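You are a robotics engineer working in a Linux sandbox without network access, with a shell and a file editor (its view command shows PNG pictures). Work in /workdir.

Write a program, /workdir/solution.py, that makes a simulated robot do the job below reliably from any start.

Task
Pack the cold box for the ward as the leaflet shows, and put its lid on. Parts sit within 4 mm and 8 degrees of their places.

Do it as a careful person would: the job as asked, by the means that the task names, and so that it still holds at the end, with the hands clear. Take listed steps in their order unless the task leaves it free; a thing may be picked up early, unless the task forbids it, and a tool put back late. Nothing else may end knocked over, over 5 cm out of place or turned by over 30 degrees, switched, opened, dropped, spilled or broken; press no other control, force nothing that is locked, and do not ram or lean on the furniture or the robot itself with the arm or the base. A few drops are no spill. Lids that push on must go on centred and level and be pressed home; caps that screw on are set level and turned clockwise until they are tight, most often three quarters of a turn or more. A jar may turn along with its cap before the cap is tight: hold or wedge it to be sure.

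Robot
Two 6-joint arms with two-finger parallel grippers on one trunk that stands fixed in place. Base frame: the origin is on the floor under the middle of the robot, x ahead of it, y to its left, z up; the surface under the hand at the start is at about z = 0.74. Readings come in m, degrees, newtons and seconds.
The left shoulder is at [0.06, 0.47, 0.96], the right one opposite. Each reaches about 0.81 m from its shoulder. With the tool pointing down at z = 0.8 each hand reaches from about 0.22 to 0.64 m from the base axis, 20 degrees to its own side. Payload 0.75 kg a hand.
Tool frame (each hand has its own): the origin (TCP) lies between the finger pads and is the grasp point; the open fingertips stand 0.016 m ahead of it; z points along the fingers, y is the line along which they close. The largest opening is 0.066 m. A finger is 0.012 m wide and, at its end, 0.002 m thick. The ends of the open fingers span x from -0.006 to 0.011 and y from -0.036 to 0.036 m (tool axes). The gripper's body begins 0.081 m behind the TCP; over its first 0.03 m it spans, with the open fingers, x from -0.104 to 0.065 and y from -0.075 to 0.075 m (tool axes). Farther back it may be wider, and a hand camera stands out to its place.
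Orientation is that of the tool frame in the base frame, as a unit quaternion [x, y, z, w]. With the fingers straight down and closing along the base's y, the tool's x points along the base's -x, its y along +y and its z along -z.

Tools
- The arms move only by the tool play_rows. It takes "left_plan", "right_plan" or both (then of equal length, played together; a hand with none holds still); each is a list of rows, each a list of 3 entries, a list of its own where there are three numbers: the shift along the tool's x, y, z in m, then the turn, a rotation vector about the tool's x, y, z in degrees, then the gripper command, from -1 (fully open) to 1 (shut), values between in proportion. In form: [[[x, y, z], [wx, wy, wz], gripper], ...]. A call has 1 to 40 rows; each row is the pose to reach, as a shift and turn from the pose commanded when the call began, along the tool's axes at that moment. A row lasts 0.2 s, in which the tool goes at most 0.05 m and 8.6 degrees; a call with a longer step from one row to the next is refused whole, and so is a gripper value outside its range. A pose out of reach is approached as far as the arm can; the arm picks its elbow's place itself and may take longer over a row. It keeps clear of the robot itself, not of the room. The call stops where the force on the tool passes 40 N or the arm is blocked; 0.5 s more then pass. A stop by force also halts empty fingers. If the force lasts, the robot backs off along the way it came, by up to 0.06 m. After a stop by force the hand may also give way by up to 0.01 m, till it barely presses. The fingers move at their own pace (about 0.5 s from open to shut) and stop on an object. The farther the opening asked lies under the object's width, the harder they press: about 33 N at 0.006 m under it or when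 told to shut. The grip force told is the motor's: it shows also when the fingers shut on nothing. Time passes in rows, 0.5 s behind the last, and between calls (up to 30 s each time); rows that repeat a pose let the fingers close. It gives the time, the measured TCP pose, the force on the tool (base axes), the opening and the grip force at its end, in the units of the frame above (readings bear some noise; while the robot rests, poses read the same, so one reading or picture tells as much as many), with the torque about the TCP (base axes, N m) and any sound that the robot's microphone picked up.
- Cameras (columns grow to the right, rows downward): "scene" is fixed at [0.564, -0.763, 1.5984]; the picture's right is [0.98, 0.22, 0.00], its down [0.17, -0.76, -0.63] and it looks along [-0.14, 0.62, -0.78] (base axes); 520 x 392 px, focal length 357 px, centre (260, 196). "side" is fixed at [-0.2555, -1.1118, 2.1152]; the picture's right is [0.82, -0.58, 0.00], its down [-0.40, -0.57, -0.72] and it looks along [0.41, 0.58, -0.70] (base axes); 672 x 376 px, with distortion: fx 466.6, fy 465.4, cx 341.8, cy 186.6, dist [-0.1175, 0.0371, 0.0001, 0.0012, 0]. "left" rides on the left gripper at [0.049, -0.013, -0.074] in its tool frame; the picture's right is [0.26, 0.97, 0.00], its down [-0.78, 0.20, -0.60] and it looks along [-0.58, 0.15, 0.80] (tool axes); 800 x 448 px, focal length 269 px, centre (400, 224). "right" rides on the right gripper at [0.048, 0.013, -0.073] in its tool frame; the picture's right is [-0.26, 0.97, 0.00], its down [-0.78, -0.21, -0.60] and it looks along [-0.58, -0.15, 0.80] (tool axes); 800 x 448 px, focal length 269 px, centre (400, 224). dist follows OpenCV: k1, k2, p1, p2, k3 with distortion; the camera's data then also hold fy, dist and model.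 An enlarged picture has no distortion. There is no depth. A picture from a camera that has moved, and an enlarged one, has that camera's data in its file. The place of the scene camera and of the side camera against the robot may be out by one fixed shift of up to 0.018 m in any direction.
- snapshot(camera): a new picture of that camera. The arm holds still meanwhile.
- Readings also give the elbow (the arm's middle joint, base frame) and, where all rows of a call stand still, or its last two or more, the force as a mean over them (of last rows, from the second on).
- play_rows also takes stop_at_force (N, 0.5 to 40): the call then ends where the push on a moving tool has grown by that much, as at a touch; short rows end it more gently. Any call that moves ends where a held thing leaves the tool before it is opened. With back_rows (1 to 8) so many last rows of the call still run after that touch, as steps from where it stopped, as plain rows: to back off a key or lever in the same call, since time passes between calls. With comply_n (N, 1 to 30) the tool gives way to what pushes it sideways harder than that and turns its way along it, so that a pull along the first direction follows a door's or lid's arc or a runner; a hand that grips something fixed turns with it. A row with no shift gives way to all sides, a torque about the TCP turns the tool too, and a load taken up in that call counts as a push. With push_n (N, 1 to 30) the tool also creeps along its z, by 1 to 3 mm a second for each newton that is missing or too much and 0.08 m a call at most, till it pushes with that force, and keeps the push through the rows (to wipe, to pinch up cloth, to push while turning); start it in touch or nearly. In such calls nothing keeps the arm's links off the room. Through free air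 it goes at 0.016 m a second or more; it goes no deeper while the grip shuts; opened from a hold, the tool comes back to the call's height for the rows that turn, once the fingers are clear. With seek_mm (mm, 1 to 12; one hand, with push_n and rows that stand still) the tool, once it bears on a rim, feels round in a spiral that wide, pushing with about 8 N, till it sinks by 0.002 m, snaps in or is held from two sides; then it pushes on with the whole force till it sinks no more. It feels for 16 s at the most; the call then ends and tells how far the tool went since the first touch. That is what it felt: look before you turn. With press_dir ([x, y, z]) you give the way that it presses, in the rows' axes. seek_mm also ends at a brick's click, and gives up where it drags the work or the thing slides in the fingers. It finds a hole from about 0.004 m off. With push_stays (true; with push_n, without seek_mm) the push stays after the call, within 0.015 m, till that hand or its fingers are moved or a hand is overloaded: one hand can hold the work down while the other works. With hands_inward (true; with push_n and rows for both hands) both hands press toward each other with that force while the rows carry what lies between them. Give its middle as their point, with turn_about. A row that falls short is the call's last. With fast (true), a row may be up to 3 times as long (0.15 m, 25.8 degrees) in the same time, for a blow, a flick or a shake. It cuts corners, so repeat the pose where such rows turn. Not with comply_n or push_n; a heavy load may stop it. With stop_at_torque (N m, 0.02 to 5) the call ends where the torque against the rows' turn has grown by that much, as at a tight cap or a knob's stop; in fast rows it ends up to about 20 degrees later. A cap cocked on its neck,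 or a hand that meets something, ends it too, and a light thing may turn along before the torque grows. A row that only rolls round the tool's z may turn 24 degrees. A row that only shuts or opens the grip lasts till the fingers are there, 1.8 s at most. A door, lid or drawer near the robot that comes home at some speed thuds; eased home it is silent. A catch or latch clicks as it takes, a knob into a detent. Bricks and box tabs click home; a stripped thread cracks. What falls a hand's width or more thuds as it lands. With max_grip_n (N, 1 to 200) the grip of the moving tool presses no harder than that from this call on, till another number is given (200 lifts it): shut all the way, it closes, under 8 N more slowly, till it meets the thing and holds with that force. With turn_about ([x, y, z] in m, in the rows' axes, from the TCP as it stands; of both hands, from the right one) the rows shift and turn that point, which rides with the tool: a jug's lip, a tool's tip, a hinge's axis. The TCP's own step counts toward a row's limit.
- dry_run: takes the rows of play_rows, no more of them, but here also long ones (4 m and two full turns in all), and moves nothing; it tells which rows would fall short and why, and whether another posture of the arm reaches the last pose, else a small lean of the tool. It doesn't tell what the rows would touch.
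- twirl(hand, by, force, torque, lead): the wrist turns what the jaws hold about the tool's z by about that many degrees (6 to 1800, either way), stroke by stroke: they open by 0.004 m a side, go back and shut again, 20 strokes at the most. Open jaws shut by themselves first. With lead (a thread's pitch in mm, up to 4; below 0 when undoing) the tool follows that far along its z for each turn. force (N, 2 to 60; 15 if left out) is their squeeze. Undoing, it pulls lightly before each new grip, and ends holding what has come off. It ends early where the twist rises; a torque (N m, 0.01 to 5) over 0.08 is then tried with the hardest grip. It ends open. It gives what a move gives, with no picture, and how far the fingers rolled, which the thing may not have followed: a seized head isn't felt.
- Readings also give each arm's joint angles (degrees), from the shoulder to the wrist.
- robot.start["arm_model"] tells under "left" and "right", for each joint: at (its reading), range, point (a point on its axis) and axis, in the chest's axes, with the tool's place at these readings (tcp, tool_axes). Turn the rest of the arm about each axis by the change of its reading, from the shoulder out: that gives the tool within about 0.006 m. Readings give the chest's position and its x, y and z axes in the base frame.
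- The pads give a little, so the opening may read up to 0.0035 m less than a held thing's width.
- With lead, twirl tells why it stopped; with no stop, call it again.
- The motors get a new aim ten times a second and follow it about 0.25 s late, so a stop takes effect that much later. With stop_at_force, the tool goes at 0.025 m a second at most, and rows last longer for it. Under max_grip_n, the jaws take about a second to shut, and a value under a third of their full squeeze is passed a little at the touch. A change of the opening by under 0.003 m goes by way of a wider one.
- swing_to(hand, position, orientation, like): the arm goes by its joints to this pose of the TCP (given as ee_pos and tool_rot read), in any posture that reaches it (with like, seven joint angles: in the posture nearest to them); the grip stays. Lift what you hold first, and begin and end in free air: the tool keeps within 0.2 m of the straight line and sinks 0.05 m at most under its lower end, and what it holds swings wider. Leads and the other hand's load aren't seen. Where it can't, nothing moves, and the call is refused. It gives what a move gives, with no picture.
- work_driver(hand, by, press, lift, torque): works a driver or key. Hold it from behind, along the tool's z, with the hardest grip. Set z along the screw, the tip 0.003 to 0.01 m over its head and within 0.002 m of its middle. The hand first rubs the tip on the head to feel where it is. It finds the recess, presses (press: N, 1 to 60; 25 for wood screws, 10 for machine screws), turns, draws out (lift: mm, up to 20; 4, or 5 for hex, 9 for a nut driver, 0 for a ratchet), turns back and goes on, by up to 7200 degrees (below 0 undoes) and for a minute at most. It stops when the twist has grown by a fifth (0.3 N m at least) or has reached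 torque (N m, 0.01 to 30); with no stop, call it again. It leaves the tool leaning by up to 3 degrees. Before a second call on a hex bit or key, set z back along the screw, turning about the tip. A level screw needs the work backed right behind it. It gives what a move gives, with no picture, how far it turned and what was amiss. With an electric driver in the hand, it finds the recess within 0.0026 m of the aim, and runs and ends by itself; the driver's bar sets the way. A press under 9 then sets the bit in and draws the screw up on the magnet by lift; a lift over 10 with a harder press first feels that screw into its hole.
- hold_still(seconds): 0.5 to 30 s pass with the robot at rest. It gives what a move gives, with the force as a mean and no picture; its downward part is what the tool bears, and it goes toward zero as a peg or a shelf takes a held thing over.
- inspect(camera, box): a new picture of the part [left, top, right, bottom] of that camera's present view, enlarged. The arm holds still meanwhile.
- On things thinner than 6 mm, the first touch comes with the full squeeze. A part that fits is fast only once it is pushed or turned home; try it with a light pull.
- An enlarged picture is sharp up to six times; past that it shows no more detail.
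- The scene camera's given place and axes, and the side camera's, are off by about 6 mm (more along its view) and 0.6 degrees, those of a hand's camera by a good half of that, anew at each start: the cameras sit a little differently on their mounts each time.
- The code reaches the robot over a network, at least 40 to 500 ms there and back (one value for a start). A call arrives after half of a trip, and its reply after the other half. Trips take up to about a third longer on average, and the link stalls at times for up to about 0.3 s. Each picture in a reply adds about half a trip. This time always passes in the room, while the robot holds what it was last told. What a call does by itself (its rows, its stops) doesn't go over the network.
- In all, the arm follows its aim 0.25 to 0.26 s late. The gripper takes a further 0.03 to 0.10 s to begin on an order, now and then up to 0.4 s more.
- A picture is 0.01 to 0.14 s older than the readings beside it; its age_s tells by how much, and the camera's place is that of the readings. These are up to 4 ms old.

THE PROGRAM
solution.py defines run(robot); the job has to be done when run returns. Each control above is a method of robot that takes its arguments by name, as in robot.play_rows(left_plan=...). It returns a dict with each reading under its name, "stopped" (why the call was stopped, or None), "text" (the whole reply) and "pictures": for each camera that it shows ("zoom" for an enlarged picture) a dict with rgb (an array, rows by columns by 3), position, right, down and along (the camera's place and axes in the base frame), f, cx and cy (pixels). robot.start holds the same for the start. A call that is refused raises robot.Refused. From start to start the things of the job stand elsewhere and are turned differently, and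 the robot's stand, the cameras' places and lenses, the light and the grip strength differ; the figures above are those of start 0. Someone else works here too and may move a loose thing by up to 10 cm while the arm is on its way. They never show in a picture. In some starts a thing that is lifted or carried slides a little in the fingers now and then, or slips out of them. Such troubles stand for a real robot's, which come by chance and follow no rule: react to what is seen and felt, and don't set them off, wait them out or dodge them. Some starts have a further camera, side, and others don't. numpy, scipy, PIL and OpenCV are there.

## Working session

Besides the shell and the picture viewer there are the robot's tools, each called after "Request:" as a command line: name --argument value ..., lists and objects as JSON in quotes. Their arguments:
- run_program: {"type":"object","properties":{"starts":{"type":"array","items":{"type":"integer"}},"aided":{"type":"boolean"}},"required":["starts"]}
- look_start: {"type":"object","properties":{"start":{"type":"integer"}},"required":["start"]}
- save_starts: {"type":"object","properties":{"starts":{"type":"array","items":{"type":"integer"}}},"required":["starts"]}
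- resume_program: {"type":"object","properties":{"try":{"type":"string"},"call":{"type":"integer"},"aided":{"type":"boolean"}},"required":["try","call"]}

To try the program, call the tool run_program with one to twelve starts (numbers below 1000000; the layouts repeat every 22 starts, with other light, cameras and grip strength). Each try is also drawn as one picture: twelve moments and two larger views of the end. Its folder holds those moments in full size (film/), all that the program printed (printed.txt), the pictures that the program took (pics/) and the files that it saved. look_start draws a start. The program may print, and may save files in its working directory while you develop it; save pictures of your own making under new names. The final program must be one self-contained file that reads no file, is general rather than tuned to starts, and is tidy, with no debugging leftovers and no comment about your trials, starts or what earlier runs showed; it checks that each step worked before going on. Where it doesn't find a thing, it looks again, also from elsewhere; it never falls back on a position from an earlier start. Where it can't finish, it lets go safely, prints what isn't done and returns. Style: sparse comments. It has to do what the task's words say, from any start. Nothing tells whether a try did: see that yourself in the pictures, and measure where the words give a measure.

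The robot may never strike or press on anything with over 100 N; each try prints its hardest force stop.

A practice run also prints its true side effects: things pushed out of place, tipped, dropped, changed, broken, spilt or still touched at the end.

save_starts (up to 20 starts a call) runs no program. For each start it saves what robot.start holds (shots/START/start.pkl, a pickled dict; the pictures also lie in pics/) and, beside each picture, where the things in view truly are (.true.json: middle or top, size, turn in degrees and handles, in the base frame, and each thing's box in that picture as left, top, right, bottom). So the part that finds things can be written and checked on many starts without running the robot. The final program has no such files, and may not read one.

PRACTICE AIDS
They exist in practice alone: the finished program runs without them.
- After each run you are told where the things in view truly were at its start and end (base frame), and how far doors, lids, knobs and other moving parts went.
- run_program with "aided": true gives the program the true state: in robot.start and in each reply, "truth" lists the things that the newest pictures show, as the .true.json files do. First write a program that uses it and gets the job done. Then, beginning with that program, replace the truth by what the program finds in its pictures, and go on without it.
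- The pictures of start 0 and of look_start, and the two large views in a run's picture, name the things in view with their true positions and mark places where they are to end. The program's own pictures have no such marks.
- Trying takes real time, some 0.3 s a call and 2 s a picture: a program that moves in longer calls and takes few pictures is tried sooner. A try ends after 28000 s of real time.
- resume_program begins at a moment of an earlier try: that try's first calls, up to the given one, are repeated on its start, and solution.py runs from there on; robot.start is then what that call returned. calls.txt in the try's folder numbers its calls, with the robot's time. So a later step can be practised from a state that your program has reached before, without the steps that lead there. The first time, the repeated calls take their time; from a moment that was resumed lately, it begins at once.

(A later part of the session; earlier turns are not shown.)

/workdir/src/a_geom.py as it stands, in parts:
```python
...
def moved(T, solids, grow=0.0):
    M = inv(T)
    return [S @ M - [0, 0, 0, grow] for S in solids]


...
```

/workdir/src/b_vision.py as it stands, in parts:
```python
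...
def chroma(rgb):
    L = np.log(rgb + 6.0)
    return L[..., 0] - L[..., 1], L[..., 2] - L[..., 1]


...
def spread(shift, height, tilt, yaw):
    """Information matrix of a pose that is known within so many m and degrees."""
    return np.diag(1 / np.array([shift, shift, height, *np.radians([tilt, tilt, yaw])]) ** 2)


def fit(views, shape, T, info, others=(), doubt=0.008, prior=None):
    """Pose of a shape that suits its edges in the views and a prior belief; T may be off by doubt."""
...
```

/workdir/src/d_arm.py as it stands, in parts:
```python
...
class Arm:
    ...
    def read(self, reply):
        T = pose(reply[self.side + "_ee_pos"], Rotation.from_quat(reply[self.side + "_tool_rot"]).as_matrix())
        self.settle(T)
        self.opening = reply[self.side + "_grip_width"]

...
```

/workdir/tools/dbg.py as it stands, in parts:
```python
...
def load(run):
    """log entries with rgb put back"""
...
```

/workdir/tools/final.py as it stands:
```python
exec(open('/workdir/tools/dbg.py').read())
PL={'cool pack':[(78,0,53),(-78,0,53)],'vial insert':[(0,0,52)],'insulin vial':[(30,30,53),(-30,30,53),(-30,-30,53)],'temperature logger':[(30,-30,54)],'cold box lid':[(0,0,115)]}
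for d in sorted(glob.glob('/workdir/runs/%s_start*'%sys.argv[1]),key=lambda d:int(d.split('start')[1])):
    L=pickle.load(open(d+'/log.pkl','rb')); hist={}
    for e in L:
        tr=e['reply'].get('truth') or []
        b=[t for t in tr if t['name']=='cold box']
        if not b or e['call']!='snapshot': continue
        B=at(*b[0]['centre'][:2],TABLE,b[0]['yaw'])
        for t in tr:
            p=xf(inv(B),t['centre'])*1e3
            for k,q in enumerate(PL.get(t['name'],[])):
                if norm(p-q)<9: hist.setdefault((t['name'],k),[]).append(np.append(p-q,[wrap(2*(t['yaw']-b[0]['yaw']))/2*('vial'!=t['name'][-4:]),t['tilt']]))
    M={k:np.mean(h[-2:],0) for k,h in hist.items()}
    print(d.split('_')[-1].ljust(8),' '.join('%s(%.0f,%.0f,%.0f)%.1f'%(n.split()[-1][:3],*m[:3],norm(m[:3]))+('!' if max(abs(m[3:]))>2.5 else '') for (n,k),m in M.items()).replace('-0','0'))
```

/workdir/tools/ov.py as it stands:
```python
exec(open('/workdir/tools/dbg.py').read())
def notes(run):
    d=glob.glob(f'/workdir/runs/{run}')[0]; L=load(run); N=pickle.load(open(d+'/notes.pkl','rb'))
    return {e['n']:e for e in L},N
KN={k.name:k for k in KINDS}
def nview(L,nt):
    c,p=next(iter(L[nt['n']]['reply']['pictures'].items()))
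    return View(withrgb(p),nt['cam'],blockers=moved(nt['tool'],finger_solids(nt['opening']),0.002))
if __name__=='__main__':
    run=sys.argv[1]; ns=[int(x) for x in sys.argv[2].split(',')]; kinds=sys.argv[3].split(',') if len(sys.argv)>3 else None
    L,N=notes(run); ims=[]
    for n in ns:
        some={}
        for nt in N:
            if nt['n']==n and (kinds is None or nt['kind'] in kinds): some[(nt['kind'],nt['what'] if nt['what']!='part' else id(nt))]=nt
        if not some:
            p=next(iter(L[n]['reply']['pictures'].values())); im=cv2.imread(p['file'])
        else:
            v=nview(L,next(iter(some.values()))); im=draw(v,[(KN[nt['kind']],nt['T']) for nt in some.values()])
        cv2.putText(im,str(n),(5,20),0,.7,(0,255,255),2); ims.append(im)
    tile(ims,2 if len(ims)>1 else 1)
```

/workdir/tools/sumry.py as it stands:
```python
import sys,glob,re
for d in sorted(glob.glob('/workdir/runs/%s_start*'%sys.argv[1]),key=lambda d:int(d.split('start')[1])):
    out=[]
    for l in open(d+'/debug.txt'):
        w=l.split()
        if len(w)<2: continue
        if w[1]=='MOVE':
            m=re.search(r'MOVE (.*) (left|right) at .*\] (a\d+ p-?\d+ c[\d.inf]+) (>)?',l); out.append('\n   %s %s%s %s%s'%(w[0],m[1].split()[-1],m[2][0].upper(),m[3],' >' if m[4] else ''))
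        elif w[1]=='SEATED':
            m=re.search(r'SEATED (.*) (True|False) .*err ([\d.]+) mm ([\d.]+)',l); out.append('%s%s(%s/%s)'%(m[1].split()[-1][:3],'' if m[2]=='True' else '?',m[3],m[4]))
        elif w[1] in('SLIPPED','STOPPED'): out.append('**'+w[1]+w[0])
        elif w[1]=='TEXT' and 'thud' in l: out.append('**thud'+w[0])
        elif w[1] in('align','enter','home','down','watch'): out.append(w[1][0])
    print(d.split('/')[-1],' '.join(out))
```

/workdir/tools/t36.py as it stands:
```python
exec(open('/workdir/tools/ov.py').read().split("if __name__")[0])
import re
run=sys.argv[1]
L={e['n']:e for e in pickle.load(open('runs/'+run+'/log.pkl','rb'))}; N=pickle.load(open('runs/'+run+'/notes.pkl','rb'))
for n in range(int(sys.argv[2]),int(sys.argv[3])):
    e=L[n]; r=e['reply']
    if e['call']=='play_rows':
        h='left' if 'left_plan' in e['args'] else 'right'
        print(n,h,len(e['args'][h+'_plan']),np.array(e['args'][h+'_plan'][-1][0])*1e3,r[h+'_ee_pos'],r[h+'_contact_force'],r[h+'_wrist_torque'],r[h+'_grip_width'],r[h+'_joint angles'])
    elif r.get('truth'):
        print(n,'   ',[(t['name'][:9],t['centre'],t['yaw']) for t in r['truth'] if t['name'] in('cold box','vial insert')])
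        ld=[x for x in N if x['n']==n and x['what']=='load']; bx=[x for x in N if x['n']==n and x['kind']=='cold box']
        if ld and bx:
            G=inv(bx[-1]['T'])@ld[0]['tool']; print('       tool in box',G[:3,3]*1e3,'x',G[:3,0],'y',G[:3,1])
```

```bash
cd /workdir && python3 tools/sumry.py 020 | cut -c1-200 | awk '/start(126|105|137|148|104) /{p=1;print;next} /^020/{p=0} p'; python3 tools/final.py 020; echo; tail -n 14 runs/020_start126/debug.txt | cut -c1-200; echo; tail -n 14 runs/020_start105/debug.txt | cut -c1-200
```

```text
020_start104 
   21 boxL a13 p15 c0.6 > 
   33 packR a0 p-7 c1.5 a e a e h h h h pac(1.5/1.3) 
   61 packR a0 p52 c10.6 > 
   65 packR a0 p52 c11.0 > 
   69 packR a0 p52 c10.8 > 
   73 packR a12 p-82 c19.3 > d 
   88 packR a0 p52 c11.3 > d 
   103 packR a12 p15 c2.5 w a w a w e a e h h h h pac(1.6/0.7) 
   137 insertL a4 p7 c1.4 a e a e h h h h ins(1.7/0.5) 
   163 vialL a21 p0 c0.7 a a e h h via(1.3/1.3) 
   184 vialR a7 p0 c1.0 a e h h via(1.0/1.4) 
   205 vialL a23 p135 c29.0 > d 
   220 vialL a0 p52 c9.1 > d 
   234 vialL a8 p0 c0.8 a a a a e h h via(0.8/1.0) 
   260 loggerL a3 p7 c0.6 a e a a e h log(1.0/0.3) pac(1.9/0.7) via(1.1/0.3) via(1.4/1.2) via(0.6/0.9) log(1.1/0.3) pac(1.8/1.7) 
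   289 lidR a0 p7 c0.2 w w a w e h lid(1.1/0.0)
020_start105 
   21 boxL a9 p7 c0.4 > 
   34 packR a0 p-7 c1.2 a e a e h h h h pac(1.6/0.8) 
   60 packR a0 p22 c2.7 w a w e a e h h h h pac(1.5/0.6) 
   90 insertL a8 p0 c0.0 a a e a e h h h h ins(1.7/0.3) 
   120 vialL a23 p0 c0.8 a a e h h via(1.6/1.4) 
   142 vialL a22 p7 c1.5 a a e h h via(0.6/1.0) 
   165 vialL a1 p7 c1.7 
   167 vialL a20 p7 c1.4 a a e h h via(0.9/0.8) 
   190 loggerL a3 p-52 c11.8 > **STOPPED200 **SLIPPED201
020_start126 
   21 boxL a13 p15 c0.6 > 
   32 packR a0 p-7 c1.5 a e a a e h h h h h pac(2.3/1.1) 
   63 packR a0 p52 c10.5 > 
   67 packR a0 p52 c11.1 > 
   71 packR a0 p52 c11.1 > 
   75 packR a0 p52 c11.1 > 
   79 packR a0 p52 c11.1 >
020_start137 
   21 vialL a21 p0 c4.3 > d 
   35 loggerL a2 p7 c4.9 > d 
   49 boxL a12 p7 c0.2 > 
   62 packR a12 p-7 c1.3 a e a e h h h h pac(2.2/1.5) 
   88 packR a0 p22 c1.6 w a w e a e h h h h pac(2.2/1.0) 
   117 insertL a0 p7 c0.2 
   122 insertL a1 p7 c0.5 w w w a w w a w a w a d 
   181 insertL a0 p7 c0.2 
   185 insertL a1 p7 c0.5 w a w a w a w a d 
   236 insertL a0 p7 c0.2 w a w w a w a d 
   286 insertL a23 p7 c0.2 
   290 insertL a0 p7 c0.5 
   294 insertL a22 p7 c0.9 
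   298 insertL a1 p7 c1.2 w a w a w a w a w a d 
   351 insertL a23 p7 c0.2 
   355 insertL a0 p7 c0.6 
   359 insertL a22 p7 c0.9 w a w a w a w a d 
   410 insertL a23 p7 c0.3 w a w a w a w e w a w a d 
   469 insertL a22 p7 c0.4 
   473 insertL a23 p7 c0.7 
   477 insertL a0 p7 c1.1 w a w a w a w
020_start148 
   21 boxL a13 p15 c0.6 > 
   32 packR a0 p-7 c1.5 a e a e h h h h pac(1.5/1.3) 
   59 packR a0 p52 c11.0 > 
   63 packR a0 p52 c11.5 > 
   67 packR a0 p52 c11.5 > 
   71 packR a0 p52 c11.5 > 
   77 packR a12 p-82 c20.8 > d 
   91 packR a0 p52 c11.6 > d 
   107 boxR a4 p0 c0.1 > 
   109 packR a12 p22 c2.6 w a w a w e a a e h h h h pac(2.3/0.8) 
   143 insertL a4 p7 c1.5 a e a e h h h h ins(1.9/0.4) 
   170 vialL a21 p0 c0.7 a a e a a a e a a a e a e h h via(2.1/1.3) 
   222 vialR a6 p7 c1.6 a a a a e h via(1.6/1.6) 
   247 vialL a23 p135 c28.7 > d 
   262 vialL a0 p52 c9.1 > d 
   276 vialL a8 p0 c0.7 a a e h via(1.7/0.2) 
   297 loggerL a3 p7 c0.5 a e h h log(0.7/0.8) pac(1.7/1.3) via?(3.1/1.3) via(0.8/0.3) via?(2.4/1.6) via(1.5/0.4) log(0.8/1.4) pac?(2.3/0.8) pac?(2.3/0.8) 
   323 lidR a5 p7 c0.2 w w a w e h lid(1.0/0.2)
start104 pac(1,1,0)1.5 pac(0,-1,0)1.4 ins(1,-1,0)1.4 via(1,-2,0)2.3 via(0,-2,0)1.8 via(0,0,0)0.4 log(1,-2,0)2.0 lid(1,0,0)1.1
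start105 pac(-1,-2,0)2.5 pac(-2,0,0)2.1 ins(2,-2,0)2.2 via(2,-2,0)2.7 via(0,-1,0)1.2 via(1,-2,0)1.9
start113 pac(-1,1,0)1.5 pac(0,2,0)2.4 ins(0,0,0)0.5 via(-1,0,0)0.7 via(0,-1,0)0.5 via(1,1,0)1.4 log(-2,-1,0)2.3 lid(0,1,0)1.1
start115 pac(0,3,0)3.0 pac(-2,1,0)2.3 ins(-1,-1,0)1.4 via(-1,0,0)1.0 via(-1,-2,0)2.1 via(-2,-1,0)2.2 log(0,-2,0)2.0 lid(0,0,0)0.5
start116 pac(0,0,0)0.4 pac(-1,-1,0)1.1 ins(0,-1,0)0.7 via(1,-1,0)1.0 via(1,-1,0)1.1 via(0,-1,0)1.2 log(-1,-1,0)1.0 lid(0,1,0)0.7
start117 pac(-3,-3,0)3.7 pac(-1,-2,0)2.1 ins(-2,1,0)2.2 via(-1,1,0)1.7 via(-2,1,0)1.9 via(-3,0,0)3.1 log(-3,1,0)3.2 lid(-1,0,0)1.1
start120 pac(0,0,0)0.3 pac(2,2,0)2.5 ins(0,0,0)0.5 via(-1,0,0)0.7 via(-1,0,0)1.3 via(0,0,0)0.2 log(0,0,0)0.5 lid(0,-1,0)1.1
start121 pac(1,3,0)3.2 pac(1,-1,0)1.4 ins(2,-1,0)2.2 via(2,-2,0)2.4 via(3,-2,0)3.4 via(2,-1,0)2.2 log(2,-1,0)2.6 lid(0,0,0)0.5
start122 pac(0,0,0)0.3 pac(2,-3,0)3.0 ins(1,0,0)1.0 via(0,1,0)0.8 via(0,2,0)1.5 via(1,1,0)1.7 log(0,-1,0)0.6 lid(-1,-1,0)1.1
start126 pac(0,3,0)3.3
start137 pac(1,0,0)1.3 pac(-2,0,0)2.3
start148 pac(1,2,0)2.0 pac(1,-1,0)1.1 ins(-1,1,0)1.4 via(0,0,0)0.4 via(0,1,0)1.4 via(-1,2,0)2.5 log(-1,1,0)1.2 lid(0,-1,0)0.7

 59    home [-0.0 2.1 1.6 mm 0.1 0.0 0.2 deg] 2.2 
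 63    box 241 0.94 [0.1 -0.2 0.2 mm 0.1 -0.1 0.0 deg]
 63    part cool pack 68 0.85 [0.5 1.6 0.5 mm -0.8 -0.8 -0.1 deg]
 63  SEATED cool pack True [-78.    2.1  53.4] err 2.3 mm 1.1 deg TRUE centre in box [-78.   3.  53.] yaw -180 tilt 0
 63 MOVE cool pack right at [ 0.422 -0.401  0.748] a0 p52 c10.5 > [ 0.34 -0.2 ] tilt 0 yaw 150 t=138
 65    part cool pack 117 0.96 [-5.3 -1.2 1.2 mm 0.3 2.5 2.2 deg]
 67 MOVE cool pack right at [ 0.422 -0.402  0.748] a0 p52 c11.1 > [ 0.34 -0.2 ] tilt 0 yaw 150 t=148
 69    part cool pack 120 0.99 [-5.2 -0.1 2.1 mm 0.4 1.3 0.3 deg]
 71 MOVE cool pack right at [ 0.422 -0.402  0.749] a0 p52 c11.1 > [ 0.34 -0.2 ] tilt 0 yaw 150 t=158
 73    part cool pack 119 0.94 [-3.9 -0.1 2.4 mm 0.2 1.6 0.0 deg]
 75 MOVE cool pack right at [ 0.421 -0.402  0.749] a0 p52 c11.1 > [ 0.34 -0.2 ] tilt 0 yaw 150 t=168
 77    part cool pack 123 0.98 [-4.1 -0.2 2.3 mm 0.2 1.6 0.3 deg]
 79 MOVE cool pack right at [ 0.421 -0.402  0.75 ] a0 p52 c11.1 > [ 0.34 -0.2 ] tilt 0 yaw 150 t=177
 81    part cool pack 124 0.97 [-2.8 -0.2 2.4 mm 0.3 1.5 0.2 deg]

192    part logger 62 0.95 [-0.2 1.6 -0.4 mm -0.0 0.1 -0.2 deg]
194   grasp err [-0.4 0.3 -0.3 mm 0.1 -0.0 0.6 deg]
197    load 56 0.97 [1.0 -0.4 1.8 mm -0.1 -0.3 0.1 deg] open 28.9
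197    box 48 1.00 [0.2 0.2 -0.0 mm -0.0 0.0 -0.0 deg]
199    load 58 1.00 [-0.0 0.2 0.2 mm 0.1 0.0 -0.0 deg] open 28.9
199    box 36 1.00 [-0.1 0.1 0.1 mm -0.2 0.1 -0.0 deg]
200    STOPPED stopped in row 4 (left hand): the force on the tool passed its limit at 40 N (the readings are from after the stop); the commanded pose is now the measured one
201 SLIPPED
205    box 168 0.95 [-1.5 1.4 0.1 mm 0.3 0.1 0.1 deg]
207    box 145 0.89 [0.3 0.3 0.6 mm 0.3 -0.0 -0.3 deg]
209    box 135 0.96 [0.2 0.2 -0.8 mm -0.1 -0.2 0.2 deg]
211    box 140 0.88 [-1.3 -2.2 0.9 mm -0.4 0.2 0.1 deg]
214    box 245 0.91 [0.2 -0.1 -0.4 mm 0.1 0.1 -0.1 deg]
216    box 83 0.88 [0.5 -0.0 -0.4 mm -0.2 0.1 0.1 deg]
```

```bash
cd /workdir && grep -n "MOVE logger" runs/020_start105/debug.txt; python3 tools/t36.py 020_start105 195 204 | cut -c1-260; python3 - <<'E'
import pickle
L=pickle.load(open('/workdir/runs/020_start105/log.pkl','rb'))
for e in L[195:204]:
    print(e['n'],[(t['centre'],t['yaw'],t['tilt']) for t in e['reply'].get('truth') or [] if 'logger' in t['name']])
print(L[200]['reply']['text'][:900]); print(L[200]['args'])
print({t['name'] for e in L for t in e['reply'].get('truth') or []})
E
python3 tools/ov.py 020_start105 197,199,205,207 logger
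```

```text
167:190 MOVE logger left at [0.415 0.21  0.746] a3 p-52 c11.8 > [0.34 0.28] tilt 0 yaw 90 t=321
195 left 3 [0. 0. 0.] [0.4016, 0.2098, 0.7603] [-2.3, 0.8, 4.1] [0.05, 0.13, 0.08] 0.0289 [53.2, 34.6, 0.0, 113.6, -65.9, 40.2, 125.8]
196 left 7 [-28.4188   1.0114 -36.058 ] [0.4014, 0.2097, 0.7989] [2.4, -1.9, -4.4] [-0.07, 0.0, -0.05] 0.0289 [53.2, 28.5, 0.0, 114.2, -60.2, 42.6, 118.7]
197     [('cold box', [0.34, 0.013, 0.79], -164.0), ('vial inse', [0.338, 0.014, 0.792], -164.0)]
       tool in box [-105.7728 -169.1322   58.4121] x [ 0.791   0.0419 -0.6104] y [ 0.0479 -0.9988 -0.0064]
198 left 21 [  8.2334  86.7317 -33.5829] [0.3519, 0.2804, 0.8309] [0.5, -1.2, 1.1] [0.05, 0.08, 0.04] 0.0289 [23.0, 44.8, 0.0, 82.5, 18.2, 103.8, 16.8]
199     [('cold box', [0.34, 0.013, 0.79], -164.0), ('vial inse', [0.338, 0.014, 0.792], -164.0)]
       tool in box [ -81.5978 -254.207    86.9379] x [ 0.5929 -0.1656  0.7881] y [-0.2717 -0.9624  0.0022]
200 left 4 [-27.2154  -0.9129  18.8055] [0.3495, 0.2803, 0.815] [-1.0, 0.6, -0.3] [-0.05, -0.11, 0.04] 0.0296 [23.0, 46.7, 0.0, 82.8, 18.4, 102.1, 16.3]
201 left 10 [-32.6152   1.509   23.0745] [0.3501, 0.2801, 0.7786] [-5.7, 1.8, 5.1] [0.13, -0.26, 0.03] 0.0002 [23.0, 51.5, 0.0, 81.5, 18.1, 98.7, 15.0]
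202 left 12 [ 162.8506   99.806  -146.6756] [0.3777, 0.3829, 0.989] [5.4, -2.3, 0.8] [0.0, 0.04, 0.1] 0.0658 [18.1, 3.0, 0.0, 100.8, -4.5, 87.1, -27.6]
203     [('cold box', [0.34, 0.013, 0.79], -164.0), ('vial inse', [0.338, 0.014, 0.792], -164.0)]
195 [([0.41, 0.208, 0.746], 108.0, 90)]
196 [([0.411, 0.208, 0.785], 109.0, 90)]
197 [([0.411, 0.208, 0.785], 109.0, 90)]
198 [([0.337, 0.279, 0.814], 90.0, 1)]
199 [([0.337, 0.279, 0.814], 90.0, 1)]
200 [([0.335, 0.281, 0.77], 90.0, 0)]
201 [([0.335, 0.321, 0.755], -90.0, 90)]
202 [([0.333, 0.347, 0.755], 93.0, 90)]
203 [([0.333, 0.347, 0.755], 93.0, 90)]
t: 341.7
left_ee_pos: [0.3495, 0.2803, 0.815]
left_tool_rot: [0.014, 0.89, -0.002, -0.456]
left_contact_force: [-1.0, 0.6, -0.3]
left_wrist_torque: [-0.05, -0.11, 0.04]
left_grip_width: 0.0296
left_finger_force: 0.1
left_joint angles: [23.0, 46.7, 0.0, 82.8, 18.4, 102.1, 16.3]
left_elbow: [0.3015, 0.3687, 1.1218]
right_ee_pos: [0.3384, -0.5006, 1.0185]
right_tool_rot: [0.705, -0.704, 0.062, 0.055]
right_contact_force: [0.9, -0.2, -0.1]
right_wrist_torque: [0.01, 0.01, -0.03]
right_grip_width: 0.0282
right_finger_force: 0.0
right_joint angles: [0.5, -14.8, 0.0, 114.4, -9.7, 80.1, -88.0]
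right_elbow: [0.0397, -0.4715, 1.2675]
left joints allow a turn about the tool's z of: [190.0, -150.0]
chest position: [-0.0001, 0.0, 0.9599]
chest axes: [[1.0, 0.0, 0.0], [0.0, 1.0, 0.0], [0.0, 0.0, 1.0]]
stops so far: 1, the hardest at 40 N
stopped in row 4 (left hand): the force on the tool passed its l
{'left_plan': [[[-0.0038627869567628426, 0.0001317170960163372, 0.004046563854351981], [0.06810478918949572, 0.22940904385879501, -0.03694764980574659], 1.0], [[-0.013033112532171598, -0.0002110788156297616, 0.01069168806420373], [0.36547522573719626, 0.2997554815861505, 0.08272912827253533], 1.0], [[-0.022948009956178128, -0.0010389798541850515, 0.015705506700583793], [0.6122185425493963, 0.01668388438153089, 0.25665210237159686], 1.0], [[-0.027215412468448663, -0.0009129478501630484, 0.01880546012193407], [0.6023971465837935, 0.012604455670172796, 0.2503716659200033], 1.0]]}
{'teal t-shirt', 'green t-shirt', 'cold box leaflet', 'cold box', 'cool pack', 'insulin vial', 'temperature logger', 'cold dose board', 'cool pack board', 'cold box lid', 'vial insert'}
```

View /workdir/view/a.png

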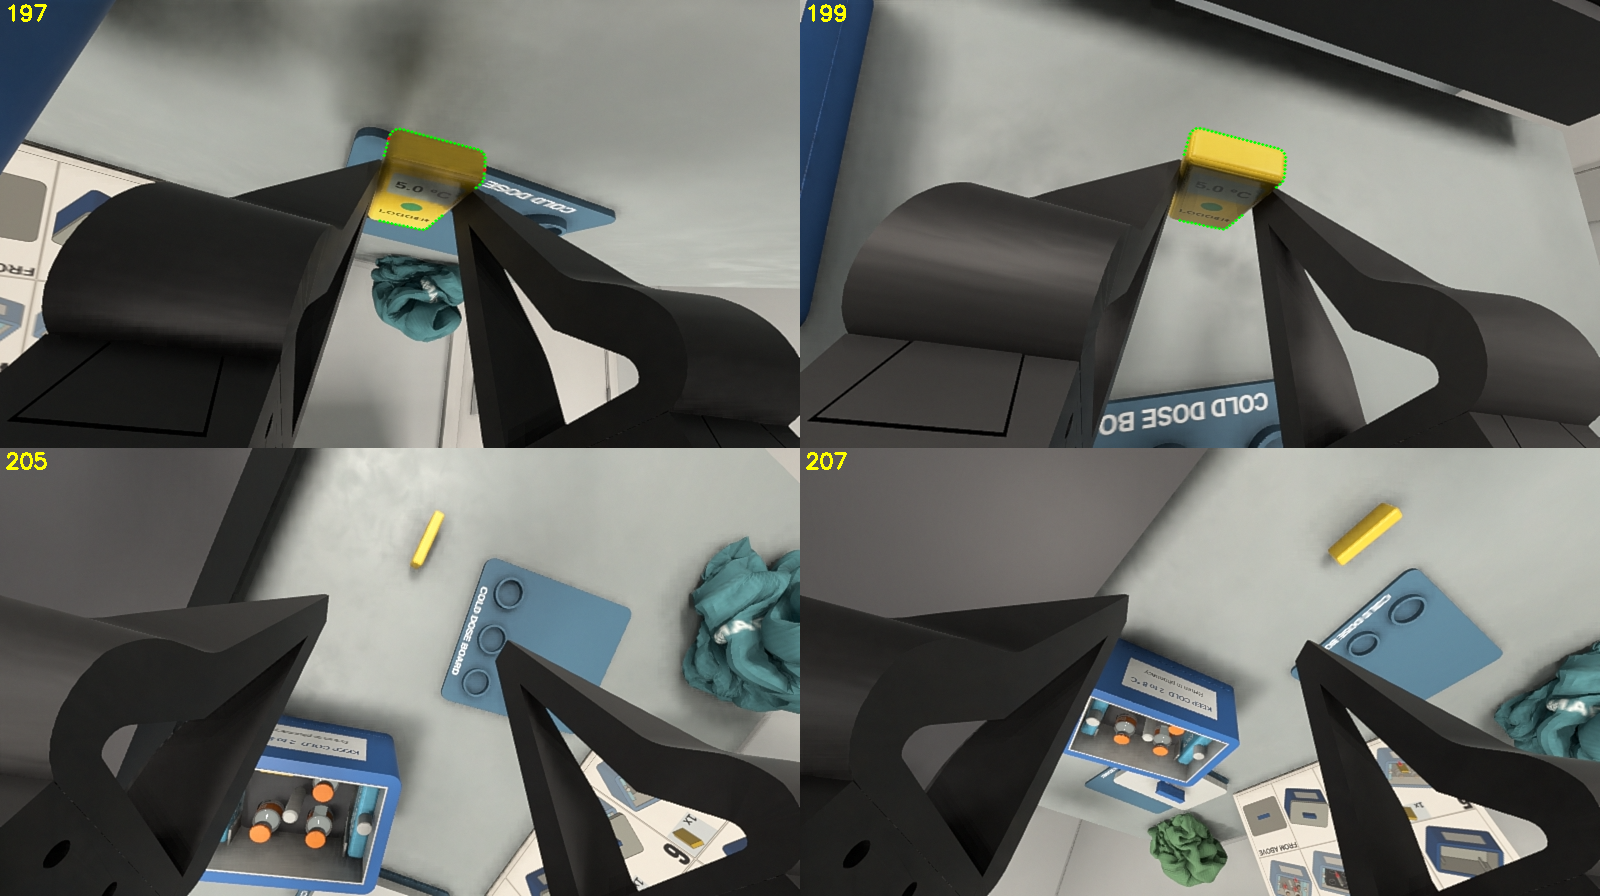

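```bash
cd /workdir && python3 - <<'E'
import pickle,glob,numpy as np
lo=[]
for d in sorted(glob.glob('runs/0[12][06789]_start*')):
    try: L=pickle.load(open(d+'/log.pkl','rb'))
    except Exception: continue
    f=[]
    for e in L:
        if e['call']!='play_rows' or 'args' not in e: continue
        h='left' if 'left_plan' in e['args'] else 'right'; r=e['reply']
        if e['args'][h+'_plan'][-1][2]==1.0 and r[h+'_grip_width']>.005:
            f.append(r[h+'_finger_force'])
            if f[-1]<12: print(d,e['n'],f[-1],r[h+'_grip_width'],r['stopped'])
        elif r['stopped']: print(d,e['n'],'other stop',r[h+'_finger_force'],r[h+'_grip_width'],r['stopped'][:90])
    if f: lo.append(np.percentile(f,2))
print(np.round(sorted(lo)[:12],1))
E
sed -n '/MOVE vial insert/,$p' runs/020_start137/debug.txt | head -60 | cut -c1-200
```

```text
117 MOVE vial insert left at [0.634 0.456 0.778] a0 p7 c0.2  t=251
120    part vial insert 144 0.47 [-0.0 0.3 2.3 mm -0.4 0.1 0.2 deg]
122 MOVE vial insert left at [0.634 0.456 0.781] a1 p7 c0.5  t=265
124    part vial insert 278 0.93 [-0.2 0.2 0.3 mm -0.1 -0.2 0.1 deg]
127   grasp err [-0.5 1.2 0.9 mm 0.0 0.1 -0.2 deg]
130    load 127 0.52 [0.4 0.8 1.2 mm 0.6 -0.6 0.2 deg] open 14.6
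132    load 51 0.21 [2.2 -0.0 -5.1 mm 0.6 -3.9 -0.9 deg] open 14.6
132    box 91 0.57 [1.8 2.2 -1.3 mm -0.3 -0.0 0.1 deg]
134    watch 63 0.57 168 0.95 [7.5 -152.6 184.2 mm 0.4 -0.1 -0.1 deg] corr [ 1.1 -2.4 -0.8]
137    box 276 0.88 [0.8 -0.4 0.6 mm 0.0 -0.0 -0.1 deg]
140    load 59 0.24 [6.9 1.9 0.3 mm 3.1 -12.2 -1.0 deg] open 14.6
140    box 31 0.19 [1.3 1.4 -0.7 mm -0.0 -0.1 0.2 deg]
142    watch 71 0.64 168 0.95 [6.2 -151.5 182.0 mm 0.1 0.2 -0.4 deg] corr [ 0.2 -2.3 -0.9]
146    load 48 0.20 [2.7 -0.2 -6.0 mm 0.8 -4.8 -0.3 deg] open 14.6
146    box 11 1.00 [-0.0 -3.1 -1.4 mm -0.1 0.0 0.1 deg]
148    watch 126 0.78 142 0.95 [-1.3 2.8 108.1 mm -0.1 -0.0 -0.1 deg] corr [-1.9  2.5 -0.9]
148    align [-1.3 2.8 92.1 mm -0.1 -0.0 -0.1 deg] 3.3 TRUE centre in box [ -2.   3. 143.] yaw 0 tilt 1
152    load 46 0.19 [3.2 -0.1 -7.1 mm 0.9 -5.4 -0.7 deg] open 14.6
152    box 15 0.09 [-0.4 0.3 -2.3 mm -0.3 -0.0 0.1 deg]
154    watch 72 0.67 163 0.95 [9.3 -149.4 186.3 mm 0.1 -0.2 0.3 deg] corr [-0.5 -1.8 -0.5]
158    load 239 0.98 [-0.1 -0.4 -0.3 mm -0.7 0.2 0.2 deg] open 14.6
158    box 10 1.00 [0.1 -3.0 -2.9 mm -0.3 -0.1 -0.0 deg]
160    watch 118 0.74 140 0.95 [0.1 2.9 109.8 mm -0.5 -0.2 0.1 deg] corr [-1.2  2.1  0.3]
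160    align [0.1 2.9 93.8 mm -0.5 -0.2 0.1 deg] 3.0 TRUE centre in box [  1.   3. 146.] yaw 0 tilt 0
162    load 41 0.16 [6.9 2.1 0.9 mm 3.3 -12.4 -1.2 deg] open 14.6
162    box 30 0.97 [0.3 -0.7 -1.3 mm -0.1 -0.2 0.1 deg]
163    watch 122 0.76 148 0.96 [-0.4 3.4 105.8 mm 0.3 0.3 0.0 deg] corr [ 0.7 -0.8 -0.5]
163    align [-0.4 3.4 89.8 mm 0.3 0.3 0.0 deg] 3.4 TRUE centre in box [  1.   3. 142.] yaw 0 tilt 1
167    load 76 0.30 [7.2 2.2 1.2 mm 3.7 -13.5 -0.8 deg] open 14.6
167    box 158 1.00 [-1.6 2.4 -3.8 mm -1.1 0.0 0.1 deg]
170    load 49 0.20 [0.7 -0.2 -5.5 mm 0.3 -1.7 -1.2 deg] open 14.6
170    box 26 0.84 [0.0 -4.0 2.8 mm 0.8 -0.0 -0.2 deg]
172    watch 69 0.43 151 0.98 [3.0 6.4 108.3 mm 0.1 -0.2 0.3 deg] corr [ 2.2  5.5 -1.2]
172    align [0.8 0.9 93.6 mm 0.1 -0.2 0.2 deg] 1.5 TRUE centre in box [ -0.   7. 141.] yaw 1 tilt 1
176    load 136 0.56 [-0.1 0.1 0.2 mm 0.2 -0.0 0.2 deg] open 14.6
178   down [2.9 -1.1 0.3 mm -0.4 -0.8 0.1 deg]
181 MOVE vial insert left at [0.636 0.458 0.782] a0 p7 c0.2  t=383
183    part vial insert 102 0.36 [-1.5 -3.2 1.2 mm -2.7 1.4 0.3 deg]
185 MOVE vial insert left at [0.637 0.456 0.781] a1 p7 c0.5  t=388
187    part vial insert 275 0.93 [-0.2 0.9 -0.2 mm 0.2 -0.2 0.1 deg]
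190   grasp err [-0.9 0.2 1.6 mm 0.1 -0.0 -0.4 deg]
193    load 149 0.61 [0.0 0.8 0.7 mm 0.6 -0.3 0.1 deg] open 14.7
195    load 213 0.87 [0.0 -0.3 -0.2 mm -0.4 0.1 -0.1 deg] open 14.7
195    box 159 0.99 [0.1 -0.3 -0.1 mm -0.4 0.1 0.1 deg]
198    load 51 0.20 [7.2 2.0 0.2 mm 3.3 -12.4 -1.0 deg] open 14.7
198    box 30 0.97 [0.1 -3.6 3.1 mm 1.2 -0.1 -0.2 deg]
200    watch 126 0.77 149 0.98 [-0.8 6.6 103.8 mm -1.1 -0.5 0.2 deg] corr [-1.4 -0.2 -1.3]
200    align [-0.8 6.6 87.8 mm -1.1 -0.5 0.2 deg] 7.0 TRUE centre in box [ -0.   7. 140.] yaw 0 tilt 1
204    load 83 0.34 [-0.1 -0.1 0.3 mm 0.0 0.0 0.2 deg] open 14.7
204    box 157 1.00 [-1.2 3.4 -4.1 mm -0.8 -0.2 0.2 deg]
207    load 48 0.19 [7.7 2.3 0.8 mm 3.8 -13.8 -1.1 deg] open 14.7
207    box 26 0.87 [-0.1 -3.5 2.7 mm 0.8 0.1 -0.2 deg]
209    watch 92 0.56 147 0.98 [0.8 6.7 107.7 mm 0.2 -0.5 0.3 deg] corr [ 1.1  5.1 -1.8]
209    align [-0.2 1.7 93.5 mm 0.3 -0.4 0.1 deg] 1.8 TRUE centre in box [ -1.   7. 141.] yaw 1 tilt 0
213    load 69 0.28 [7.3 2.2 1.0 mm 3.7 -13.4 -0.7 deg] open 14.7
213    box 156 0.99 [-0.2 -0.1 -0.2 mm -0.4 0.1 0.1 deg]
216    load 45 0.18 [6.7 2.1 0.9 mm 3.4 -12.2 -1.0 deg] open 14.7
216    box 27 1.00 [0.0 -3.7 3.0 mm 1.2 -0.0 -0.3 deg]
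218    watch 67 0.41 142 0.99 [3.4 8.4 108.2 mm -0.0 -0.2 0.3 deg] corr [ 3.1  5.4 -0.7]
218    align [0.3 3.0 92.9 mm 0.0 -0.2 0.1 deg] 3.2 TRUE centre in box [ -2.   9. 140.] yaw 1 tilt 1Traceback (most recent call last):
  File "<stdin>", line 8, in <module>
KeyError: 'call'
```

```bash
cd /workdir && python3 - <<'E'
import pickle,glob,numpy as np
lo=[]
for d in sorted(glob.glob('runs/01[6789]_start*')+glob.glob('runs/020_*')):
    L=pickle.load(open(d+'/log.pkl','rb'))
    f=[]
    for e in L:
        if e['call']!='play_rows': continue
        h='left' if 'left_plan' in e['args'] else 'right'; r=e['reply']
        if e['args'][h+'_plan'][-1][2]==1.0 and r[h+'_grip_width']>.005:
            f.append(r[h+'_finger_force'])
            if f[-1]<12 or r['stopped']: print(d,e['n'],f[-1],r[h+'_grip_width'],r['stopped'])
        elif r['stopped']: print(d,e['n'],'other stop',r[h+'_finger_force'],r[h+'_grip_width'],r['stopped'][:90])
    if f: lo.append(np.percentile(f,2))
print(np.round(sorted(lo)[:12],1))
E
python3 tools/ov.py 020_start137 120,130,146,158,162,176 "vial insert"
```

```text
runs/016_start11 189 other stop 0.1 0.0541 stopped in row 5 (right hand): the force on the tool passed its limit at 40 N (the readingTraceback (most recent call last):
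  File "<stdin>", line 4, in <module>
FileNotFoundError: [Errno 2] No such file or directory: 'runs/017_start11/log.pkl'
```

View /workdir/view/a.png

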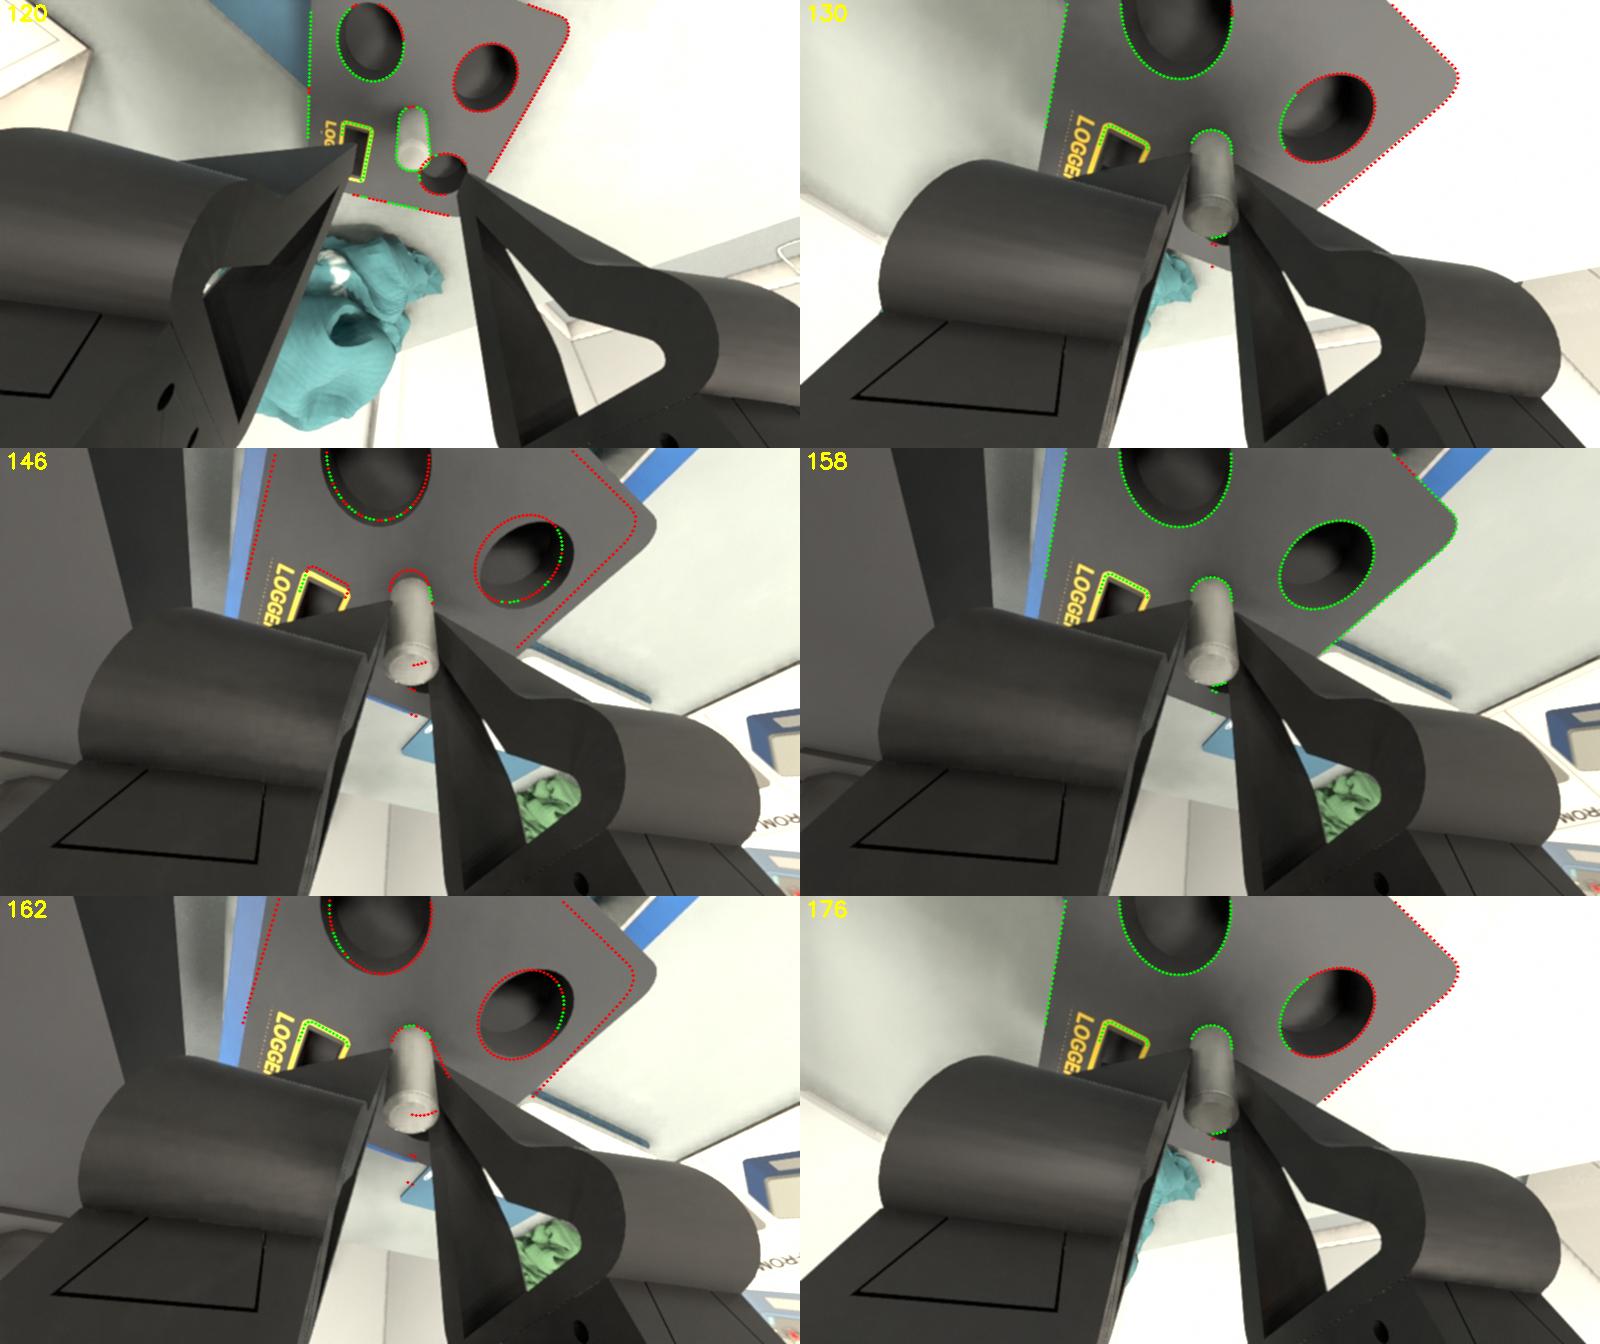

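```bash
cd /workdir && nproc && python3 - <<'E'
import pickle,glob,numpy as np
lo=[]
for d in sorted(glob.glob('runs/01[689]_start*')+glob.glob('runs/020_*')):
    L=pickle.load(open(d+'/log.pkl','rb'))
    f=[]
    for e in L:
        if e['call']!='play_rows': continue
        h='left' if 'left_plan' in e['args'] else 'right'; r=e['reply']
        if e['args'][h+'_plan'][-1][2]==1.0 and r[h+'_grip_width']>.005:
            f.append(r[h+'_finger_force'])
            if f[-1]<12 or r['stopped']: print(d,e['n'],f[-1],r[h+'_grip_width'],r['stopped'])
        elif r['stopped']: print(d,e['n'],'other stop',r[h+'_finger_force'],r[h+'_grip_width'],r['stopped'][:90])
    if f: lo.append(np.percentile(f,2))
print(np.round(sorted(lo)[:12],1))
E
cat > tools/t60.py <<'E'
exec(open('/workdir/tools/ov.py').read().split("if __name__")[0])
from multiprocessing import Pool
def bright(rgb,q):
    x=rgb[::4,::4].reshape(-1,3).astype('f4'); c=np.stack(chroma(x),1)
    ok=(x.max(1)>90)&(np.abs(c).max(1)<.25)
    return np.percentile(x[ok,1],q) if ok.sum()>50 else 150
def one(d):
    run=d.split('/')[1]; L,N=notes(run); out=[]
    for n in sorted({x['n'] for x in N}):
        some=[x for x in N if x['n']==n]
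        v=nview(L,some[0]); b=.78*bright(v.rgb,85); old=v.white[2]
        if b<old*1.03: out.append((run,n,None,old,b)); continue
        for nt in some:
            if nt['count']<15: continue
            k=KN[nt['kind']]; r=[]
            others=[S for x in some if x is not nt and x['what']=='load' for S in moved(x['T'],KN[x['kind']].solids,.004)]
            for w in(old,b):
                v.white[2]=w; v.maps={}
                F=fit([v],k,nt['T'],spread(.001,.001,1,1),others,.004); r+=[F.count,F.share]
            out.append((run,n,nt['kind'],old,b,*r))
    return out
if __name__=='__main__':
    R=sum(Pool(8).map(one,sorted(glob.glob('runs/019_start*')+glob.glob('runs/020_*'))),[])
    print(len(R),sum(r[2] is None for r in R))
    for k in KN:
        A=np.array([r[5:] for r in R if r[2]==k])
        if len(A): print(k,len(A),A.mean(0),'worse',(A[:,3]<A[:,1]-.08).sum(),'better',(A[:,3]>A[:,1]+.08).sum())
    for r in R:
        if r[2] and r[8]<r[6]-.08: print(r[:3],np.round(r[3:],2))
E
OMP_NUM_THREADS=1 python3 tools/t60.py
```

```text
2
runs/016_start11 189 other stop 0.1 0.0541 stopped in row 5 (right hand): the force on the tool passed its limit at 40 N (the reading
runs/019_start82 40 other stop 19.6 0.0001 stopped in row 7 (right hand): the held thing left the tool; the commanded pose is now the
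runs/020_start105 200 0.1 0.0296 stopped in row 4 (left hand): the force on the tool passed its limit at 40 N (the readings are from after the stop); the commanded pose is now the measured one
runs/020_start113 112 0.0 0.016 None
runs/020_start113 113 other stop 16.0 0.0001 stopped in row 2 (right hand): the held thing left the tool; the commanded pose is now the
runs/020_start113 125 other stop 17.9 0.0 stopped in row 9 (left hand): the held thing left the tool; the commanded pose is now the 
runs/020_start115 68 other stop 16.4 0.0 stopped in row 7 (right hand): the held thing left the tool; the commanded pose is now the
runs/020_start122 88 other stop 19.7 0.0001 stopped in row 7 (left hand): the held thing left the tool; the commanded pose is now the 
[19.3 20.4 21.4 21.5 22.5 23.2 23.4 25.2 27.  27.4 28.5 28.6]
2300 1646
cold box 238 [118.3487   0.879  118.3487   0.879 ] worse 0 better 0
lid 27 [191.       0.8398 191.       0.8399] worse 0 better 0
vial insert 199 [116.6231   0.4917 150.3568   0.6225] worse 1 better 72
cool pack 64 [77.4531  0.8805 77.4062  0.8803] worse 0 better 0
vial 99 [72.3636  0.9256 72.3535  0.9255] worse 0 better 0
logger 27 [46.2963  0.7458 46.2963  0.7457] worse 0 better 0
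('019_start22', 227, 'vial insert') [146.   180.18  83.     0.34  57.     0.23]
```

```bash
cd /workdir && python3 tools/sumry.py 020 | cut -c1-200 | awk '/start(113|115|122) /{p=1;print;next} /^020/{p=0} p' | grep -A2 -E "SLIPPED|^020"; python3 - <<'E'
import pickle
for s,a,b,k in((113,108,130,'pack'),(115,66,72,'pack'),(122,86,92,'pack')):
    L=pickle.load(open('/workdir/runs/020_start%d/log.pkl'%s,'rb')); print(s); last=None
    for e in L[a:b]:
        x=[(t['centre'],t['yaw'],t['tilt']) for t in e['reply'].get('truth') or [] if t['name']=='cool pack']
        if x!=last: print(' ',e['n'],e['call'],x)
        last=x
E
grep -B3 -A6 "SLIPPED" runs/020_start113/debug.txt | cut -c1-170
```

```text
020_start113 
   21 loggerL a1 p-15 c4.6 > d 
   35 boxL a12 p7 c0.3 > 
--
   76 packR a0 p30 c3.3 w a w a w a w e a a a a e h h h **STOPPED113 **SLIPPED113 
   119 packL a12 p-7 c4.1 **STOPPED125 **SLIPPED125 
   129 packL a12 p-7 c2.8 a e a e h h h h pac(2.2/1.8) 
   156 insertL a10 p7 c0.9 w a w a w a w e a e h h h h ins(1.1/0.4) 
--
020_start115 
   21 vialL a22 p0 c4.3 > d 
   35 loggerL a2 p15 c5.4 > d 
--
   62 packR a12 p-7 c1.3 **STOPPED68 **SLIPPED68 
   70 packR a12 p-7 c1.3 a a e a a a e a a e h h h h pac(2.4/1.7) 
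   110 packR a0 p22 c1.7 w a w a w e a e h h h h pac(2.6/1.1) 
--
020_start122 
   21 packR a17 p0 c5.4 > d 
   36 packL a12 p-7 c1.5 a a e a a e h h h pac(0.9/0.8) 
--
   81 packL a12 p30 c3.7 **STOPPED88 **SLIPPED88 
   90 packL a0 p30 c3.6 w a w e a a e h h h h pac(2.8/2.3) 
   122 insertL a2 p7 c0.8 a e a e h h h h ins(1.3/0.6) 
113
  108 play_rows [([0.304, 0.125, 0.835], 92.0, 3), ([0.31, -0.03, 0.793], -89.0, 0)]
  109 snapshot [([0.304, 0.125, 0.834], 92.0, 3), ([0.31, -0.03, 0.793], -89.0, 0)]
  110 play_rows [([0.305, 0.125, 0.824], 91.0, 2), ([0.31, -0.03, 0.793], -89.0, 0)]
  111 play_rows [([0.305, 0.125, 0.813], 92.0, 2), ([0.31, -0.03, 0.793], -89.0, 0)]
  112 play_rows [([0.305, 0.127, 0.793], 91.0, 0), ([0.31, -0.03, 0.793], -89.0, 0)]
  124 play_rows [([0.304, 0.127, 0.793], 91.0, 0), ([0.31, -0.03, 0.793], -89.0, 0)]
  125 play_rows [([0.303, 0.126, 0.793], 90.0, 0), ([0.31, -0.03, 0.793], -89.0, 0)]
115
  66 play_rows [([0.634, -0.302, 0.783], 2.0, 0), ([0.54, -0.379, 0.777], -49.0, 0)]
  67 play_rows [([0.634, -0.302, 0.783], 2.0, 0), ([0.539, -0.378, 0.777], -47.0, 1)]
  68 play_rows [([0.634, -0.302, 0.783], 2.0, 0), ([0.537, -0.379, 0.777], -46.0, 0)]
122
  86 play_rows [([0.554, 0.238, 0.793], -95.0, 0), ([0.309, -0.041, 0.777], 180.0, 0)]
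  87 play_rows [([0.554, 0.238, 0.793], -95.0, 0), ([0.31, -0.041, 0.777], 180.0, 0)]
  88 play_rows [([0.554, 0.238, 0.793], -95.0, 0), ([0.31, -0.038, 0.777], 179.0, 0)]
111    home [-0.8 -0.9 21.7 mm 0.2 0.3 0.2 deg] 1.3 
112    home [-2.1 -0.3 13.1 mm 0.4 0.4 0.2 deg] 2.4 
113    STOPPED stopped in row 2 (right hand): the held thing left the tool; the commanded pose is now the measured one
113 SLIPPED
116    box 273 1.00 [0.7 0.1 1.1 mm -0.8 -0.8 -0.5 deg]
119    box 223 0.99 [-0.7 -2.6 0.2 mm -0.2 0.5 0.0 deg]
119 MOVE cool pack left at [0.31  0.129 0.791] a12 p-7 c4.1  t=240
121    box 257 0.96 [1.0 -1.5 -0.3 mm -0.2 -0.0 -0.1 deg]
121    part cool pack 79 0.82 [-1.5 3.3 2.7 mm 0.0 1.0 0.3 deg]
123   grasp err [-0.0 -0.4 -0.1 mm -0.0 -0.1 -0.1 deg]
125    STOPPED stopped in row 9 (left hand): the held thing left the tool; the commanded pose is now the measured one
125 SLIPPED
127    box 151 0.83 [-0.5 -0.9 -0.3 mm -0.1 -0.1 0.0 deg]
129    box 286 0.99 [0.4 0.4 0.8 mm 0.1 -0.2 0.0 deg]
129 MOVE cool pack left at [0.306 0.125 0.783] a12 p-7 c2.8  t=259
131    box 269 0.99 [-0.2 -0.4 -0.1 mm -0.1 0.2 -0.1 deg]
131    part cool pack 63 0.67 [1.6 0.7 6.1 mm -0.5 -0.8 -0.1 deg]
134   grasp err [-0.7 0.6 -3.7 mm -0.3 -0.2 -0.2 deg]
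```

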